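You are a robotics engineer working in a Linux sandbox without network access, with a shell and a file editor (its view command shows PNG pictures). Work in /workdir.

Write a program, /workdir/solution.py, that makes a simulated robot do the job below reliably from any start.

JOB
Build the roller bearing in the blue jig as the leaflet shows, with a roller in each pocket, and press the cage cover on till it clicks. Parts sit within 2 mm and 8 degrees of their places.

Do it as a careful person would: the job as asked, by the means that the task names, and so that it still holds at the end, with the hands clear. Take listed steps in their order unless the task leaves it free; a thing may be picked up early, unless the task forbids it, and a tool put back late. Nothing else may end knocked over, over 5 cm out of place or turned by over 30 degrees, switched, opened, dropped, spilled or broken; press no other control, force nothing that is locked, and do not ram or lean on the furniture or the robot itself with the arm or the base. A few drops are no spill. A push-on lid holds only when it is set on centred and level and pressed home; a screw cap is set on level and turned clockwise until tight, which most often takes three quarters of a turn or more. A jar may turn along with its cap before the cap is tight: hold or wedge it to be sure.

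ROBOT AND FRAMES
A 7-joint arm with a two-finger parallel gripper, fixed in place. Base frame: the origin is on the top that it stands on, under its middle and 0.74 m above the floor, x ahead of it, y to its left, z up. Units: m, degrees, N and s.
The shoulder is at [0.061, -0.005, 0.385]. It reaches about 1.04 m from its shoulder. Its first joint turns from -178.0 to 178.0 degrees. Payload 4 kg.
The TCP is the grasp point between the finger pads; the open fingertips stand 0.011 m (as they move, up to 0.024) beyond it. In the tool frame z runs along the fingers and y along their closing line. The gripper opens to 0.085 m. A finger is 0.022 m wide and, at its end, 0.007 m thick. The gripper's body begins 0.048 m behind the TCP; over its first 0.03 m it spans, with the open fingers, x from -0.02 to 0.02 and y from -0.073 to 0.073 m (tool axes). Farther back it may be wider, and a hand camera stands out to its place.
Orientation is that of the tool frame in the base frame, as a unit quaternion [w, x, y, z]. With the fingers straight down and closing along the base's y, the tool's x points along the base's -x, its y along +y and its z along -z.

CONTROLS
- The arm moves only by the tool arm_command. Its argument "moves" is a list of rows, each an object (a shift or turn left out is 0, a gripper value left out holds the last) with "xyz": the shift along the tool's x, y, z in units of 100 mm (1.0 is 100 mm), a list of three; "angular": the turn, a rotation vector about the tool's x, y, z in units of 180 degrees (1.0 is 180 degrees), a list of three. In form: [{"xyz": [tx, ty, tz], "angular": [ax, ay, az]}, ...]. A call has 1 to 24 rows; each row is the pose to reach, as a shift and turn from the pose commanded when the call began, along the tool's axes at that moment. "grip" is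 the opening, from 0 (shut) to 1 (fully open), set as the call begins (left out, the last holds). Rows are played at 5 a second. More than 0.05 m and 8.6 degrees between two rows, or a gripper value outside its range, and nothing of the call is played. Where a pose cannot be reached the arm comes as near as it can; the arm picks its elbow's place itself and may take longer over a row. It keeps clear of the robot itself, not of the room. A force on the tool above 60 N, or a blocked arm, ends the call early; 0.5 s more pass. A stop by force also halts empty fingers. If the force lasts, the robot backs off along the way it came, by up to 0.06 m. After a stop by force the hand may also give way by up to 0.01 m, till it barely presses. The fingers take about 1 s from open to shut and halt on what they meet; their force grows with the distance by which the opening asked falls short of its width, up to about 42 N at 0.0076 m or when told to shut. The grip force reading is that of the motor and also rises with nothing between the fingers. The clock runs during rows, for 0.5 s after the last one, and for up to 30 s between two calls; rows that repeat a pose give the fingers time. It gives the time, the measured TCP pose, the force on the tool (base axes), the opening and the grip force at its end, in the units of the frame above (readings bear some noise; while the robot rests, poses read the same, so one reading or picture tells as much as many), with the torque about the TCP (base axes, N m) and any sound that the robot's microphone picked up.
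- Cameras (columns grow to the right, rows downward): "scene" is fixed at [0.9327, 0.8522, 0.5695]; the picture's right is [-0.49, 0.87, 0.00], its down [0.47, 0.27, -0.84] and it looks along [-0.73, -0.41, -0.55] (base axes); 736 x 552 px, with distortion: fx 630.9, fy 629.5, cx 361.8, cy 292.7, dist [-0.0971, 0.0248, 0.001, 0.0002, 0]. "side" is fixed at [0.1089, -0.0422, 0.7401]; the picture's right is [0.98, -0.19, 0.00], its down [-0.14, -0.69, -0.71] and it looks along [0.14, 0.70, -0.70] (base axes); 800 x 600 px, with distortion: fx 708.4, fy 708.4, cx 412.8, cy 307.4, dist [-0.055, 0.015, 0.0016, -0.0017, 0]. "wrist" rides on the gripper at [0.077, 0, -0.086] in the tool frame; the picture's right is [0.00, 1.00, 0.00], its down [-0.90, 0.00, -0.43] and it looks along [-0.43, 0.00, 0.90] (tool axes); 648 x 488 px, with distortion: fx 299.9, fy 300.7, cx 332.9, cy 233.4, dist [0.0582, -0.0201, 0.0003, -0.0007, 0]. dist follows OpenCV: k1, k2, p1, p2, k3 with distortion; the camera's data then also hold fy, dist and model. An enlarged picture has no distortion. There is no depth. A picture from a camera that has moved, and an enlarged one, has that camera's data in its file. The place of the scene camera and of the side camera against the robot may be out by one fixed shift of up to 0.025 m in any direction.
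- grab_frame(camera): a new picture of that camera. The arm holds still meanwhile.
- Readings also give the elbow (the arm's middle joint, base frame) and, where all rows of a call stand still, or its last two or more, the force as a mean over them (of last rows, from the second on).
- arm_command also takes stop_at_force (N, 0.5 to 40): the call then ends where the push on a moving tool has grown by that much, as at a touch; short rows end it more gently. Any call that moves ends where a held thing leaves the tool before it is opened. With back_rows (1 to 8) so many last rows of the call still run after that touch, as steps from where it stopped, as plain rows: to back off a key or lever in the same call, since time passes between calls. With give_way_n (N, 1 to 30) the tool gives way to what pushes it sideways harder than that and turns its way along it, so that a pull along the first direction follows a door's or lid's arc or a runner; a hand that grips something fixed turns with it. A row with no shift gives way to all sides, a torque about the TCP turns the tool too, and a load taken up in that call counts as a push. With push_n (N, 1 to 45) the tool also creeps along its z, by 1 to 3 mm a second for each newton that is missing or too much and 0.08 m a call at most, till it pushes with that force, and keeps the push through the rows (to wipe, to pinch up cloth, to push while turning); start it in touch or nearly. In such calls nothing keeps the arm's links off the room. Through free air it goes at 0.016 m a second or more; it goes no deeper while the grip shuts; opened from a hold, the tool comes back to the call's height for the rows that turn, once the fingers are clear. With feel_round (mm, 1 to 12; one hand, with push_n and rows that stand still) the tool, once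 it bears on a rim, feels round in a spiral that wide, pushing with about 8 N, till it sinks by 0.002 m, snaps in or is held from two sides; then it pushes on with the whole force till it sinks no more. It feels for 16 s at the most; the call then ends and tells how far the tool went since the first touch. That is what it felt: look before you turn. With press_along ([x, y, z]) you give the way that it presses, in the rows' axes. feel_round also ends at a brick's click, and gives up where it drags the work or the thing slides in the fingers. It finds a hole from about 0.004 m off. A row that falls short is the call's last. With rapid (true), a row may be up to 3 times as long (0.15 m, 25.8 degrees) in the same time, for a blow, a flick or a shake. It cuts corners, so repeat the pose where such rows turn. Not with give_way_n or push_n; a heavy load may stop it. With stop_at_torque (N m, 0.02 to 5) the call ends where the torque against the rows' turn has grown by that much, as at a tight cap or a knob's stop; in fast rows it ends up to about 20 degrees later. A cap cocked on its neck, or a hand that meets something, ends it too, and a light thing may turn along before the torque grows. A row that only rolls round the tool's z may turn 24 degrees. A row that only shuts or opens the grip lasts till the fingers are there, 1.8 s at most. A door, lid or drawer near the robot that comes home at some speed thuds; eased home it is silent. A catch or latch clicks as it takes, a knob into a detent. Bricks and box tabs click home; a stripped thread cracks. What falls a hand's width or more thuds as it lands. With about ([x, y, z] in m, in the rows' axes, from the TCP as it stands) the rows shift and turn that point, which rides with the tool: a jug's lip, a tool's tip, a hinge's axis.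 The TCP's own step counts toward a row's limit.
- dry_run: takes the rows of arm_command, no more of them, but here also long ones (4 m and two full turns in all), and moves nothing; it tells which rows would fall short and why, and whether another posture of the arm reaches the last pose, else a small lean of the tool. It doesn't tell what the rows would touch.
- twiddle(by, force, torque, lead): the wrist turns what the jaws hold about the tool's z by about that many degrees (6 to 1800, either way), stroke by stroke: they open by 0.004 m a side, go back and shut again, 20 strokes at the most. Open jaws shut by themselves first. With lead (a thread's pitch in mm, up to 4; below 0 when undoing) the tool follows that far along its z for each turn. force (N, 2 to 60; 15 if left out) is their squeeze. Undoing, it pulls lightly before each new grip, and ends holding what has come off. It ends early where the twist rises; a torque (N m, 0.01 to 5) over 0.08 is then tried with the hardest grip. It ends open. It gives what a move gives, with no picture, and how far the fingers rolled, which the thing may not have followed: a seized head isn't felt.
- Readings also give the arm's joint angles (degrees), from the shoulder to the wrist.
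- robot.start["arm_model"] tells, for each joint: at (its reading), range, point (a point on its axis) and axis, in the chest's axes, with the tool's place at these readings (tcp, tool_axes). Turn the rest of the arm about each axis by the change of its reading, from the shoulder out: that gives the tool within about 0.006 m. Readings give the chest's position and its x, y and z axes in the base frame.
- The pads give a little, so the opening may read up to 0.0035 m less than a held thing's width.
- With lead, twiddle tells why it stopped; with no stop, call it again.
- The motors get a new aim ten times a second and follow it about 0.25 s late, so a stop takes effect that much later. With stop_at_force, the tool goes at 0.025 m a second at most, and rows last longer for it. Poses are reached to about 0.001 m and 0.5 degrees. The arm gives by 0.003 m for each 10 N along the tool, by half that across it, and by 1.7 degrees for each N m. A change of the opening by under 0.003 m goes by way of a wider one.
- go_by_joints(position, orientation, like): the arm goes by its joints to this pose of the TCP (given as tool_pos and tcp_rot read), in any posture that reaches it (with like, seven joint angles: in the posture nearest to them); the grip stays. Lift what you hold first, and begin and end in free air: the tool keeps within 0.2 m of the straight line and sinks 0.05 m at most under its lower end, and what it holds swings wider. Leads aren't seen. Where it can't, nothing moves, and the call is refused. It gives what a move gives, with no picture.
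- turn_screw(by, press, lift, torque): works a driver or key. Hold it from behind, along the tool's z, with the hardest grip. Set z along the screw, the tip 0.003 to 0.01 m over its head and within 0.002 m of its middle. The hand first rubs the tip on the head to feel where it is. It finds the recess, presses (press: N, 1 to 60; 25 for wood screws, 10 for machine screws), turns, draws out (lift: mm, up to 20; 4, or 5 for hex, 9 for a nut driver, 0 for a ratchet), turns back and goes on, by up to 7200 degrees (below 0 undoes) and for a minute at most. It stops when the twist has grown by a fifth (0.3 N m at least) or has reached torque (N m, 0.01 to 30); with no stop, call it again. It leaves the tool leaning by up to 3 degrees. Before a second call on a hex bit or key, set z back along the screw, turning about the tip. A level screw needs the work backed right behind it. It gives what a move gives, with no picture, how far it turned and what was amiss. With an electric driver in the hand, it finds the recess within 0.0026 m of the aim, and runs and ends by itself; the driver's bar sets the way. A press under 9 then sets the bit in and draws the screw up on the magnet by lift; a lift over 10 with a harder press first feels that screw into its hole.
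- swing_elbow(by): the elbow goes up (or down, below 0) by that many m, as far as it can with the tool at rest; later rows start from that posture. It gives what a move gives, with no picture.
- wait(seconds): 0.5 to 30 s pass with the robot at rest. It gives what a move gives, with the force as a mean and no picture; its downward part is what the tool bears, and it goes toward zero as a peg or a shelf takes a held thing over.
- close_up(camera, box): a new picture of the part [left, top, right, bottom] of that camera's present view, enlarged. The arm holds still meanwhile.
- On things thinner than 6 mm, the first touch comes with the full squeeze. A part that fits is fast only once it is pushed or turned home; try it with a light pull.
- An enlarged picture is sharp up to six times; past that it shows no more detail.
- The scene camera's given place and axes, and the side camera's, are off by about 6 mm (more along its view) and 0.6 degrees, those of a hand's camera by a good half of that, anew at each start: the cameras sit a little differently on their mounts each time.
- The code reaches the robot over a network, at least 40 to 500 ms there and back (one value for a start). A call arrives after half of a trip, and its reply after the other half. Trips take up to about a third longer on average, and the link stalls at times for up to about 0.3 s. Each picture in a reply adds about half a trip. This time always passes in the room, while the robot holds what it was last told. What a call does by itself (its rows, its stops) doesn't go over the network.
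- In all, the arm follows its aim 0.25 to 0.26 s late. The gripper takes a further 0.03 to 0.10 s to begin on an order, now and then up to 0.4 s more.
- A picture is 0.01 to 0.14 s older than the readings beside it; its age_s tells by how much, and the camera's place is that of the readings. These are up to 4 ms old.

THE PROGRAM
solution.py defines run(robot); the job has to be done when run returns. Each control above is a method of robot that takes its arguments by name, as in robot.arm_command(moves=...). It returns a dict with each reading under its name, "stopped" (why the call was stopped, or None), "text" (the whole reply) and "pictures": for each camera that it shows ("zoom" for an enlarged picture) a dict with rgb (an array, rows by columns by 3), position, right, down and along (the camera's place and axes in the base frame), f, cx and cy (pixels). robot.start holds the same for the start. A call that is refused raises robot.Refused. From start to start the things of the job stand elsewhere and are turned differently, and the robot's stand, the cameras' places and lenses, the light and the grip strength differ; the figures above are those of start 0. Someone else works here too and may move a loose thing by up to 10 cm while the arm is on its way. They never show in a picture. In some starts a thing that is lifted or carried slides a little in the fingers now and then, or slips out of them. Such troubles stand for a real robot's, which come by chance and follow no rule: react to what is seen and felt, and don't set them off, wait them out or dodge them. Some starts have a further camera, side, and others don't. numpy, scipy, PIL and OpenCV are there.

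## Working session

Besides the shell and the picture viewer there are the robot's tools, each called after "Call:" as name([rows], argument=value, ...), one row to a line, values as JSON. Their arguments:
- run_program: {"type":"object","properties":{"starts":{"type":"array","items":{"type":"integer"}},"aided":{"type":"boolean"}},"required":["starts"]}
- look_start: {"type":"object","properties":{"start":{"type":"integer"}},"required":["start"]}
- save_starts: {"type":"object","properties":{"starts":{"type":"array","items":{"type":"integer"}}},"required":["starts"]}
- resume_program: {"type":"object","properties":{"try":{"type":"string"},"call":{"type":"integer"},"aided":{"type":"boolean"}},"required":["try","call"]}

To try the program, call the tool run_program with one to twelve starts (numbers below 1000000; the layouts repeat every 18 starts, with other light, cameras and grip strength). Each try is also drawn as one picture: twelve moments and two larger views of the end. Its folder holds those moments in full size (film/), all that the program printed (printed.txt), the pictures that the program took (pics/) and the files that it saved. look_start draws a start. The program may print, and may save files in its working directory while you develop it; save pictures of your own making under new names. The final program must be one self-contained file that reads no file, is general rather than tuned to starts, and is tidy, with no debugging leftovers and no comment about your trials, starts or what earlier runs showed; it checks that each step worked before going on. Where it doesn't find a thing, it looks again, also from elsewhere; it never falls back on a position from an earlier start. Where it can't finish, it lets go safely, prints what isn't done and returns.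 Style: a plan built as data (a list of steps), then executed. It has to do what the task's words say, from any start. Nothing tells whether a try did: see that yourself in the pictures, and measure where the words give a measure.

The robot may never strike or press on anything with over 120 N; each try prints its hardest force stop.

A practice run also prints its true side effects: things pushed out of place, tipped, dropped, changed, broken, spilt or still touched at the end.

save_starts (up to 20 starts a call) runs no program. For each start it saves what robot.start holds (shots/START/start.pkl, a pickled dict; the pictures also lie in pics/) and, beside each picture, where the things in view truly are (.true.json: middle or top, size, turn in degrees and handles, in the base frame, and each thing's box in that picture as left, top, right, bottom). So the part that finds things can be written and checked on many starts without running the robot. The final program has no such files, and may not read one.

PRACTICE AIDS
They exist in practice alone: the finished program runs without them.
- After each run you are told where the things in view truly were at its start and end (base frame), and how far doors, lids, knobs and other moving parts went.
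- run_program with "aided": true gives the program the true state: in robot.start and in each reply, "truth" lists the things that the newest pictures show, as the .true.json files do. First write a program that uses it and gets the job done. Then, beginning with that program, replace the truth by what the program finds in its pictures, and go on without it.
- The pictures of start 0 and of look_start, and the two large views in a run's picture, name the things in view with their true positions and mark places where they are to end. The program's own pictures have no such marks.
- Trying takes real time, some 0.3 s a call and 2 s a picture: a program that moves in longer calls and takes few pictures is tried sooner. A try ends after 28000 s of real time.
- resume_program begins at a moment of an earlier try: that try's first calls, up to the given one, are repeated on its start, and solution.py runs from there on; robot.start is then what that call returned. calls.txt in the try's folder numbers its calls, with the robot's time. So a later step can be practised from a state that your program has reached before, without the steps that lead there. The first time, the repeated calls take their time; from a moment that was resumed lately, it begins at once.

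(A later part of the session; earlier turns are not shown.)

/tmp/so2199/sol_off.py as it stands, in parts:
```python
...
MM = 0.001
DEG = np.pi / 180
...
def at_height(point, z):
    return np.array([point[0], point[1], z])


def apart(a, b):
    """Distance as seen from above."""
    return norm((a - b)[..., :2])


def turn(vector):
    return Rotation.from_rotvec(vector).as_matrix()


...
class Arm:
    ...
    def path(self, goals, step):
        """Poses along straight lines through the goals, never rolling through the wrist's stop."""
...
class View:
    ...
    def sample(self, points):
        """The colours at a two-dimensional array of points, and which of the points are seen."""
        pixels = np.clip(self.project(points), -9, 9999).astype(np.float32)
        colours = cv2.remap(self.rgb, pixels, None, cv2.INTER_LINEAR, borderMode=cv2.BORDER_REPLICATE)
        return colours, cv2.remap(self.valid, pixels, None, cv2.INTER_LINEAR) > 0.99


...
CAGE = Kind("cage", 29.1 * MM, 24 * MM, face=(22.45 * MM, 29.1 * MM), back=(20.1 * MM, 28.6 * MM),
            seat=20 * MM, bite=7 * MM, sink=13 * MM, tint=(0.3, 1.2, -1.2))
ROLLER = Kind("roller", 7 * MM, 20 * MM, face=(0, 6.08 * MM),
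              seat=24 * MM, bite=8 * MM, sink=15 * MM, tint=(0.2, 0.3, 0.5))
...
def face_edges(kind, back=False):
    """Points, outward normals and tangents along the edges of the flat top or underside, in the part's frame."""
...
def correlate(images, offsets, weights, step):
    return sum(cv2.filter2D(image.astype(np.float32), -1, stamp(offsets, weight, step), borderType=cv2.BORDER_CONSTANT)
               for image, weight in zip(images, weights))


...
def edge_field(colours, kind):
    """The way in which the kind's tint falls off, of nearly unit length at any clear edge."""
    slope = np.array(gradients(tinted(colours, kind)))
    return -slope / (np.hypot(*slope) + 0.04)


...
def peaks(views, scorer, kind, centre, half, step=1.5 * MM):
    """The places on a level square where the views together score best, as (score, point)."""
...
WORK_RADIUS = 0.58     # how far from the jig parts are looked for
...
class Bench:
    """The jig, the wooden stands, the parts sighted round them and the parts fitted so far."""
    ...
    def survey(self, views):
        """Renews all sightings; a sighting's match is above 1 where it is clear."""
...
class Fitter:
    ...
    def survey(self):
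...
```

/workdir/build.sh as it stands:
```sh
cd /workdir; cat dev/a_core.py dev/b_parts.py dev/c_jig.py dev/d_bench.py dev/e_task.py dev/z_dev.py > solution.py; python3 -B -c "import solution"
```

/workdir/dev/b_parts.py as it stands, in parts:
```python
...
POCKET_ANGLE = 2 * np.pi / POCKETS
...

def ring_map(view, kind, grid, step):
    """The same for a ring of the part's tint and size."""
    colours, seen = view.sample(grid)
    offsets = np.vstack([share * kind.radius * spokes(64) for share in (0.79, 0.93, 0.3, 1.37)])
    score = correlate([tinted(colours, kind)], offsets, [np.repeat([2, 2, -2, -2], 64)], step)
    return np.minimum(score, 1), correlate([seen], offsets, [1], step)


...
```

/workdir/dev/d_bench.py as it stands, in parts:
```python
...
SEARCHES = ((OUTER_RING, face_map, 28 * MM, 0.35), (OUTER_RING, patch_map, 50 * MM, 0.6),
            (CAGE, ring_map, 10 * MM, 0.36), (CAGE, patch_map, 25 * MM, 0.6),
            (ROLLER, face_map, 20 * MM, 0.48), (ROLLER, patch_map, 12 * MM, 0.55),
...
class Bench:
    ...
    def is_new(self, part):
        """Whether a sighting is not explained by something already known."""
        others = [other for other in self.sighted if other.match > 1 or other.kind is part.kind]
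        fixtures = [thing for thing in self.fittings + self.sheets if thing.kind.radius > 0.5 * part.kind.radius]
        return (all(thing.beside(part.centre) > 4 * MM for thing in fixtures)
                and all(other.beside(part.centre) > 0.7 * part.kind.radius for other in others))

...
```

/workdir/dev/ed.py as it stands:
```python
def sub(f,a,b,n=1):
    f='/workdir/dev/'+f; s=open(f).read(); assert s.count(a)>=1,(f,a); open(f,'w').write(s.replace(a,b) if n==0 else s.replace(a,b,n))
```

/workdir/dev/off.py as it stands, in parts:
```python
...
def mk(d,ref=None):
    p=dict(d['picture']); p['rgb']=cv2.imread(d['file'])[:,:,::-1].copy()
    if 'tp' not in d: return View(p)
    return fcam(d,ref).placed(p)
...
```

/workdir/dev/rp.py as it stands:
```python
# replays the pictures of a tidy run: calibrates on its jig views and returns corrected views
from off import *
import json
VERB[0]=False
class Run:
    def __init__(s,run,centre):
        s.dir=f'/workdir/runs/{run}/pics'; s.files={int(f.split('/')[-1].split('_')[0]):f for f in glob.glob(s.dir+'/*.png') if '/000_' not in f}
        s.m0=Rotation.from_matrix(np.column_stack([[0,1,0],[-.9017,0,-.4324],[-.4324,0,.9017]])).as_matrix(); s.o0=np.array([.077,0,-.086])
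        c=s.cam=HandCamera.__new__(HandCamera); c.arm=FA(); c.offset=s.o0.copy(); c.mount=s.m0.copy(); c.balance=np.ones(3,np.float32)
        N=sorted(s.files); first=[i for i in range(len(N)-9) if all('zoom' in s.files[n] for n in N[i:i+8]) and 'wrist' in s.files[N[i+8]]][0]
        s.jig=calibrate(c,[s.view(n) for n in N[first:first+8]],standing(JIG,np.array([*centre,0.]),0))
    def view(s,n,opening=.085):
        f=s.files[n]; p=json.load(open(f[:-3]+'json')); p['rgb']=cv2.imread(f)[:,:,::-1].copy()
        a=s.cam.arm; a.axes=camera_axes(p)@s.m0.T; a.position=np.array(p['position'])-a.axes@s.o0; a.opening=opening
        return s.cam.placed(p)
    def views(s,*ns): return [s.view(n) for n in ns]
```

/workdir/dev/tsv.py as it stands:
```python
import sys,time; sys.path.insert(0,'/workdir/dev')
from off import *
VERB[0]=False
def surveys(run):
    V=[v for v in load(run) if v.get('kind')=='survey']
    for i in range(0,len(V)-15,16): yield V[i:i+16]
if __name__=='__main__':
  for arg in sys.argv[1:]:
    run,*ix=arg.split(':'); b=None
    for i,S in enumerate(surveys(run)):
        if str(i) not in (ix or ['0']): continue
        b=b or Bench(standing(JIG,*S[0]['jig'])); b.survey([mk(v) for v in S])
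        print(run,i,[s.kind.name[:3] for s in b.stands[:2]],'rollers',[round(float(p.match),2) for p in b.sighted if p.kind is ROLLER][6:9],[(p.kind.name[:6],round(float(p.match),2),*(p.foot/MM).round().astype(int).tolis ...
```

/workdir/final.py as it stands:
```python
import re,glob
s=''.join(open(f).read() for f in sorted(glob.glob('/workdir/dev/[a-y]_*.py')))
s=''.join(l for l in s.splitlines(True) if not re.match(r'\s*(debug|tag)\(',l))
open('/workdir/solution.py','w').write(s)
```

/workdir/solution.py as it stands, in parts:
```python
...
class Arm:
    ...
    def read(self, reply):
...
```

View /tmp/m1051b.png

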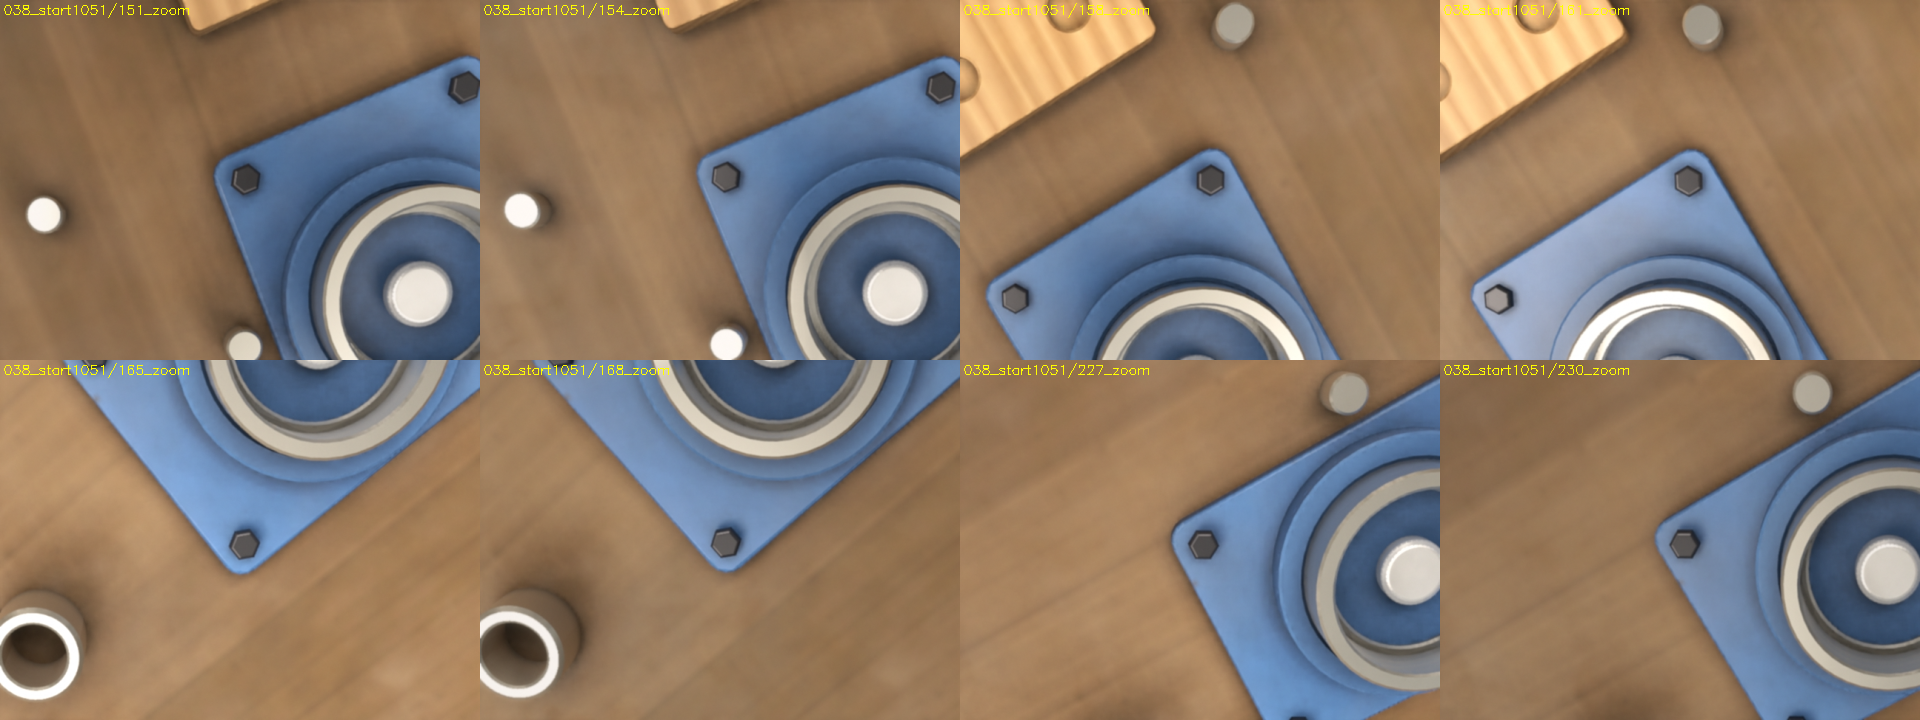

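```bash
cd /workdir/dev; cat off.py; cat > t1051.py <<'E'
from rp import *
from multiprocessing import Pool
cv2.setNumThreads(1)
r=Run('038_start1051',(.45,-.233))
W=[n for n in sorted(r.files) if 'wrist' in r.files[n] and n>40]
T=np.array([.209,-.221,.012])
def one(i):
    b=Bench(r.jig); b.survey(r.views(*W[i:i+16]))
    return i//16,[(p.kind.name,round(float(p.match),2)) for p in b.sighted if apart(p.centre,T)<.04 and (p.match>.9 or p.kind is CAGE)]
with Pool(4) as P:
    for x in P.map(one,range(0,len(W)-15,16)): print(*x)
E
nproc; time python3 t1051.py; ls ../runs | awk -F_ '{print $1}' | uniq -c | tail -12
```

```text
import sys,pickle,glob,os
import numpy as np, cv2
src=''.join(open(f).read() for f in sorted(glob.glob('/workdir/dev/[a-y]_*.py')))
os.makedirs(f'/tmp/so{os.getpid()}',exist_ok=True); open(f'/tmp/so{os.getpid()}/sol_off.py','w').write(src+'\nVERB=[True]\ndef debug(*a):\n    if VERB[0]: print(*a)\ndef tag(**k): pass\n')
sys.path.insert(0,f'/tmp/so{os.getpid()}'); sys.dont_write_bytecode=True
from sol_off import *
import sol_off
np.set_printoptions(suppress=True,linewidth=200,precision=2)
def load(run):
    run='/workdir/runs/'+run
    V=pickle.load(open(run+'/views.pkl','rb'))
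    F=sorted([f for f in glob.glob(run+'/pics/*.png') if '/000_' not in f],key=lambda f:int(f.split('/')[-1].split('_')[0]))
    F=F[len(F)-len(V):]
    for i,(v,f) in enumerate(zip(V,F)): v['file']=f; v['n']=i+1; v['run']=run.split('/')[-1]
    return V
class FA: pass
def fcam(d,ref=None):
    ref=ref or d
    c=HandCamera.__new__(HandCamera); a=FA(); a.position=d['tp']; a.axes=d['tR']; a.opening=d['opening']; c.arm=a; c.offset=ref['offset']; c.mount=ref['mount']; c.balance=ref.get('balance',np.ones(3,np.float32)).copy(); return c
def mk(d,ref=None):
    p=dict(d['picture']); p['rgb']=cv2.imread(d['file'])[:,:,::-1].copy()
    if 'tp' not in d: return View(p)
    return fcam(d,ref).placed(p)
def mont(ims,cols,out='/tmp/a.png',w=None):
    ims=[np.clip(i,0,255).astype(np.uint8) for i in ims]
    ims=[np.dstack([i]*3) if i.ndim==2 else i for i in ims]
    h0,w0=ims[0].shape[:2]; w=w or w0
    ims=[cv2.resize(i,(w,h0*w//w0),interpolation=cv2.INTER_AREA) for i in ims]
    while len(ims)%cols: ims.append(ims[0]*0)
    cv2.imwrite(out,np.vstack([np.hstack(ims[i:i+cols]) for i in range(0,len(ims),cols)])[:,:,::-1])
def label(im,t,s=0.6):
    im=np.ascontiguousarray(np.clip(im,0,255).astype(np.uint8)); cv2.putText(im,t,(3,int(28*s)),0,s,(255,255,0),1 if s<0.9 else 2); return im
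2
0 [('roller', 1.0), ('roller', 0.99), ('roller', 0.96), ('roller', 0.95), ('cage', 0.68)]
1 [('roller', 1.08), ('roller', 1.07), ('roller', 0.92)]
2 [('roller', 1.13), ('roller', 1.09), ('roller', 1.0), ('roller', 0.97), ('roller', 0.94), ('roller', 0.94), ('roller', 0.91)]
3 [('roller', 1.05), ('roller', 1.05)]
4 [('roller', 1.08), ('roller', 1.07), ('roller', 0.95)]
5 [('roller', 1.01), ('roller', 0.96), ('roller', 0.94)]
6 [('roller', 1.11), ('roller', 1.11), ('roller', 0.92)]
7 [('roller', 1.08), ('roller', 1.05), ('roller', 0.97), ('roller', 0.95), ('roller', 0.95)]
      8 027
      1 028
      1 029
      1 030
      1 031
      1 032
     10 033
     10 034
     12 035
      1 036
     12 037
     12 038
real	1m6.573s
user	2m7.043s
sys	0m3.353s
```

```bash
cd /workdir/dev; cat > tcrown.py <<'E'
from rp import *
from tsv import surveys
from multiprocessing import Pool
cv2.setNumThreads(1)
def crown_map(view, kind, grid, step):
    colours, seen = view.sample(grid)
    offsets, normals, _ = face_edges(kind)
    field = edge_field(colours, ROLLER)
    spins = turn(np.arange(0, 45, 5)[:, None] * DEG * Z)
    return (np.max([correlate(field, offsets @ spin, (normals @ spin).T, step) for spin in spins], 0),
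            correlate([seen], offsets, [1], step))
def rep(name,views,centre):
    f=lambda P,c=1:[(round(float(s/c),2),*(p[:2]/MM).round().astype(int).tolist()) for s,p in P[:4]]
    return name,'ring',f(peaks(views,ring_map,CAGE,at_height(centre,.01),WORK_RADIUS),.36)[:1],'crown',f(peaks(views,crown_map,CAGE,at_height(centre,.024),WORK_RADIUS))
r=Run('038_start1051',(.45,-.233))
W=[n for n in sorted(r.files) if 'wrist' in r.files[n] and n>40]
def one(a):
    if isinstance(a,int): return rep(a,r.views(*W[16*a:16*a+16]),r.jig.foot)
    S=next(surveys(a)); return rep(a,[mk(v) for v in S],S[0]['jig'][0])
runs=sorted(os.path.basename(os.path.dirname(f)) for f in glob.glob('/workdir/runs/03[57]*/views.pkl'))
with Pool(2) as P:
    for x in P.imap(one,[0,1,2]+runs): print(*x,flush=True)
E
time python3 tcrown.py
```

```text
0 ring [(0.68, 213, -222)] crown [(0.57, 211, -220), (0.17, 904, 153), (0.17, 358, -85), (0.17, 247, -220)]
1 ring [(0.94, 213, -223)] crown [(0.56, 211, -222), (0.18, 906, 153), (0.17, 850, -321), (0.16, 231, -265)]
2 ring [(0.72, 213, -222)] crown [(0.57, 211, -220), (0.18, 867, -312), (0.17, 903, 153), (0.16, 628, 96)]
035_start1032 ring [(1.6, 156, -147)] crown [(0.64, 155, -147), (0.2, 747, -174), (0.2, 165, -181), (0.19, 800, 206)]
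035_start1035 ring [(2.1, 266, -29)] crown [(0.67, 264, -29), (0.2, 299, -18), (0.2, 768, -288), (0.2, 294, -395)]
035_start1038 ring [(1.95, 258, 360)] crown [(0.61, 258, 360), (0.17, 271, 195), (0.17, 99, 307), (0.16, 294, 361)]
035_start1039 ring [(1.74, 454, -110)] crown [(0.46, 454, -110), (0.17, 334, -385), (0.17, 850, 155), (0.17, 473, 119)]
035_start1040 ring [(1.64, 457, -326)] crown [(0.56, 457, -327), (0.19, 850, 205), (0.18, 268, -275), (0.17, 337, -156)]
035_start1041 ring [(1.85, 332, 369)] crown [(0.61, 332, 369), (0.2, 876, 168), (0.18, 306, 195), (0.18, 296, 376)]
035_start1042 ring [(1.83, 346, 227)] crown [(0.53, 346, 226), (0.17, 614, 332), (0.16, 319, 266), (0.16, 946, 605)]
035_start1043 ring [(1.65, 298, -194)] crown [(0.61, 297, -194), (0.18, 346, -345), (0.18, 513, -32), (0.17, 891, 153)]
035_start1044 ring [(1.89, 47, 545)] crown [(0.54, 45, 545), (0.19, 143, 323), (0.16, 147, 390), (0.16, 23, 587)]
035_start1045 ring [(1.39, 118, -231)] crown [(0.59, 116, -230), (0.19, 350, -36), (0.19, 850, 205), (0.18, 164, -231)]
035_start1046 ring [(1.8, 335, 103)] crown [(0.57, 335, 102), (0.17, 374, 129), (0.17, 616, 333), (0.17, 863, 165)]
035_start1047 ring [(1.67, 306, -362)] crown [(0.58, 306, -362), (0.2, 177, -317), (0.18, 800, 155), (0.18, 305, -400)]
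037_start1020 ring [(1.72, 258, 361)] crown [(0.54, 258, 360), (0.18, 272, 195), (0.17, 222, 358), (0.16, 98, 307)]
037_start1024 ring [(1.57, 345, 228)] crown [(0.44, 345, 226), (0.17, 444, 727), (0.17, 599, 339), (0.16, 551, 340)]
037_start1026 ring [(2.07, 47, 545)] crown [(0.56, 45, 545), (0.19, 146, 327), (0.17, 23, 587), (0.16, 9, 542)]
037_start1027 ring [(1.51, 118, -231)] crown [(0.57, 116, -231), (0.18, 850, 205), (0.18, 352, -50), (0.17, 164, -231)]
037_start1028 ring [(1.79, 335, 103)] crown [(0.52, 335, 102), (0.16, 954, 609), (0.16, 872, 162), (0.16, 903, 151)]
037_start1029 ring [(1.85, 306, -362)] crown [(0.57, 306, -362), (0.2, 179, -319), (0.18, 305, -400), (0.17, 545, 107)]
037_start1035 ring [(2.08, 266, -29)] crown [(0.64, 264, -29), (0.2, 294, -395), (0.2, 770, -288), (0.2, 299, -18)]
037_start1037 ring [(2.0, 226, -93)] crown [(0.68, 224, -93), (0.19, 850, 157), (0.18, 428, 105), (0.17, 743, -365)]
037_start1039 ring [(1.76, 454, -110)] crown [(0.49, 454, -110), (0.18, 472, 119), (0.17, 850, 157), (0.17, 343, -364)]
037_start1043 ring [(1.62, 298, -194)] crown [(0.57, 297, -194), (0.18, 346, -345), (0.17, 904, 154), (0.17, 538, -33)]
037_start1044 ring [(1.91, 45, 545)] crown [(0.56, 45, 545), (0.19, 146, 327), (0.16, 456, 758), (0.16, 69, 503)]
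037_start1045 ring [(1.37, 119, -231)] crown [(0.54, 116, -231), (0.2, 350, -35), (0.19, 101, -197), (0.19, 850, 204)]
real	0m52.441s
user	1m40.567s
sys	0m0.778s
```

```bash
cd /workdir/dev; python3 tsv.py 037_start1020 037_start1024 037_start1039 037_start1045 035_start1041 > /tmp/before.txt &
sleep 3; python3 - <<'E'
from ed import sub
sub('b_parts.py','''def ring_map(view, kind, grid, step):''','''def crown_map(view, kind, grid, step):
    """The same for the bright tops of the cage's prongs, however it is turned, less what comes about by chance."""
    colours, seen = view.sample(grid)
    offsets, normals, _ = face_edges(kind)
    field = edge_field(colours, ROLLER)
    spins = turn(np.linspace(0, POCKET_ANGLE, 9, endpoint=False)[:, None] * Z)
    score = np.max([correlate(field, offsets @ spin, (normals @ spin).T, step) for spin in spins], 0)
    return score - 0.15, correlate([seen], offsets, [1], step)


def ring_map(view, kind, grid, step):''')
sub('d_bench.py','''            (CAGE, ring_map, 10 * MM, 0.36), (CAGE, patch_map, 25 * MM, 0.6),''','''            (CAGE, crown_map, 24 * MM, 0.2), (CAGE, ring_map, 10 * MM, 0.36), (CAGE, patch_map, 25 * MM, 0.6),''')
sub('d_bench.py','''        """Whether a sighting is not explained by something already known."""
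        others = [other for other in self.sighted if other.match > 1 or other.kind is part.kind]
''','''        """Whether a sighting is not explained by something already known. Glints on a cage may pass for rollers."""
        others = [other for other in self.sighted
                  if other.kind is part.kind or (other.match > 1 and (other.kind, part.kind) != (ROLLER, CAGE))]
''')
E
wait; python3 tsv.py 037_start1020 037_start1024 037_start1039 037_start1045 035_start1041 > /tmp/after.txt; cat /tmp/before.txt; echo; cat /tmp/after.txt; python3 t1051.py
```

```text
037_start1020 0 ['dri', 'rib'] rollers [1.52, 1.47, 0.57] [('cage', 1.72, 258, 361, 0), ('cage c', 2.56, 657, 244, 6), ('inner ', 1.93, 344, 111, 0), ('outer ', 1.92, 102, 319, 0), ('cage c', 0.47, 362, 178, 0), ('cage c', 0.45, 561, 259, 0), ('cage c', 0.42, 434, 241, 0), ('cage c', 0.4, 303, 133, 0)]
037_start1024 0 ['dri', 'rib'] rollers [1.26, 1.07, 0.52] [('cage', 1.57, 345, 228, 0), ('cage c', 1.91, 764, 325, 6), ('inner ', 1.84, 384, 24, 0), ('outer ', 1.81, 609, 346, 0), ('cage c', 0.51, 443, 178, 0), ('cage', 0.48, 561, 262, 0), ('cage c', 0.47, 605, 241, 0), ('cage c', 0.45, 440, 256, 0)]
037_start1039 0 ['dri', 'rib'] rollers [1.46, 1.45, 0.73] [('cage', 1.76, 454, -110, 0), ('cage c', 2.31, 795, -143, 6), ('inner ', 2.28, 191, -244, 0), ('outer ', 2.07, 338, -373, 0), ('cage c', 0.54, 338, -272, 0), ('cage c', 0.46, 341, -194, 0), ('cage c', 0.45, 671, -257, 16), ('cage c', 0.42, 545, -217, 0)]
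037_start1045 0 ['dri', 'rib'] rollers [1.48, 1.47, 0.61] [('cage c', 2.57, 772, -182, 6), ('cage', 1.37, 119, -231, 0), ('outer ', 2.24, 362, -41, 0), ('inner ', 1.7, 370, -320, 0), ('cage c', 0.48, 341, -225, 0), ('cage c', 0.44, 547, -209, 0), ('cage c', 0.41, 676, -210, 0), ('cage c', 0.4, 712, -165, 0)]
035_start1041 0 ['dri', 'rib'] rollers [1.53, 1.51, 0.74] [('cage', 1.85, 332, 369, 0), ('cage c', 2.57, 902, 154, 6), ('outer ', 2.16, 315, 205, 0), ('inner ', 2.06, 216, 48, 0), ('cage c', 0.5, 443, 180, 8), ('cage c', 0.49, 560, 178, 0), ('cage c', 0.41, 774, 192, 0), ('cage', 0.39, 434, 174, 0)]

037_start1020 0 ['dri', 'rib'] rollers [1.52, 1.47, 0.57] [('cage', 2.03, 258, 360, 0), ('cage c', 2.56, 657, 244, 6), ('inner ', 1.93, 344, 111, 0), ('outer ', 1.92, 102, 319, 0), ('cage', 0.48, 236, 177, 8), ('cage c', 0.47, 362, 178, 0), ('cage c', 0.45, 561, 259, 0), ('cage c', 0.42, 434, 241, 0)]
037_start1024 0 ['dri', 'rib'] rollers [1.26, 1.07, 0.52] [('cage', 1.57, 345, 228, 0), ('cage c', 1.91, 764, 325, 6), ('inner ', 1.84, 384, 24, 0), ('outer ', 1.81, 609, 346, 0), ('cage', 0.54, 561, 174, 0), ('cage c', 0.51, 443, 178, 0), ('cage', 0.48, 561, 262, 0), ('cage c', 0.47, 605, 241, 0)]
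037_start1039 0 ['dri', 'rib'] rollers [1.46, 1.45, 0.73] [('cage', 1.78, 454, -110, 0), ('cage c', 2.31, 795, -143, 6), ('inner ', 2.28, 191, -244, 0), ('outer ', 2.07, 338, -373, 0), ('cage c', 0.54, 338, -272, 0), ('cage c', 0.46, 341, -194, 0), ('cage c', 0.45, 671, -257, 16), ('cage c', 0.42, 545, -217, 0)]
037_start1045 0 ['dri', 'rib'] rollers [1.48, 1.47, 0.61] [('cage', 2.05, 116, -231, 0), ('cage c', 2.57, 772, -182, 6), ('outer ', 2.24, 362, -41, 0), ('inner ', 1.7, 370, -320, 0), ('cage c', 0.48, 341, -225, 0), ('cage', 0.47, 337, -137, 0), ('cage', 0.45, 466, -225, 0), ('cage c', 0.44, 547, -209, 0)]
035_start1041 0 ['dri', 'rib'] rollers [1.53, 1.51, 0.74] [('cage', 2.34, 332, 369, 0), ('cage c', 2.57, 902, 154, 6), ('outer ', 2.16, 315, 205, 0), ('inner ', 2.06, 216, 48, 0), ('cage c', 0.5, 443, 180, 8), ('cage c', 0.49, 560, 178, 0), ('cage c', 0.41, 774, 192, 0), ('cage', 0.39, 434, 174, 0)]
0 [('cage', 2.19)]
1 [('cage', 2.12)]
2 [('cage', 2.19)]
3 [('cage', 2.04)]
4 [('cage', 2.17)]
5 [('cage', 2.15)]
6 [('cage', 2.12)]
7 [('cage', 2.21)]
```

```bash
cd /workdir; python3 final.py; cp solution.py dev/final_039.txt; diff dev/final_038.txt solution.py; awk 'length>120' solution.py | wc -l; grep -n "debug\|tag(\|open(\|truth" solution.py; python3 -c "import ast;ast.parse(open('solution.py').read())"
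```

```text
620a621,630
> def crown_map(view, kind, grid, step):
>     """The same for the bright tops of the cage's prongs, however it is turned, less what comes about by chance."""
>     colours, seen = view.sample(grid)
>     offsets, normals, _ = face_edges(kind)
>     field = edge_field(colours, ROLLER)
>     spins = turn(np.linspace(0, POCKET_ANGLE, 9, endpoint=False)[:, None] * Z)
>     score = np.max([correlate(field, offsets @ spin, (normals @ spin).T, step) for spin in spins], 0)
>     return score - 0.15, correlate([seen], offsets, [1], step)
> 
> 
920c930
<             (CAGE, ring_map, 10 * MM, 0.36), (CAGE, patch_map, 25 * MM, 0.6),
---
>             (CAGE, crown_map, 24 * MM, 0.2), (CAGE, ring_map, 10 * MM, 0.36), (CAGE, patch_map, 25 * MM, 0.6),
1086,1087c1096,1098
<         """Whether a sighting is not explained by something already known."""
<         others = [other for other in self.sighted if other.match > 1 or other.kind is part.kind]
---
>         """Whether a sighting is not explained by something already known. Glints on a cage may pass for rollers."""
>         others = [other for other in self.sighted
>                   if other.kind is part.kind or (other.match > 1 and (other.kind, part.kind) != (ROLLER, CAGE))]
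0
1090:            if self.is_new(part) and self.is_open(part.centre):
1103:    def is_open(self, point):
```

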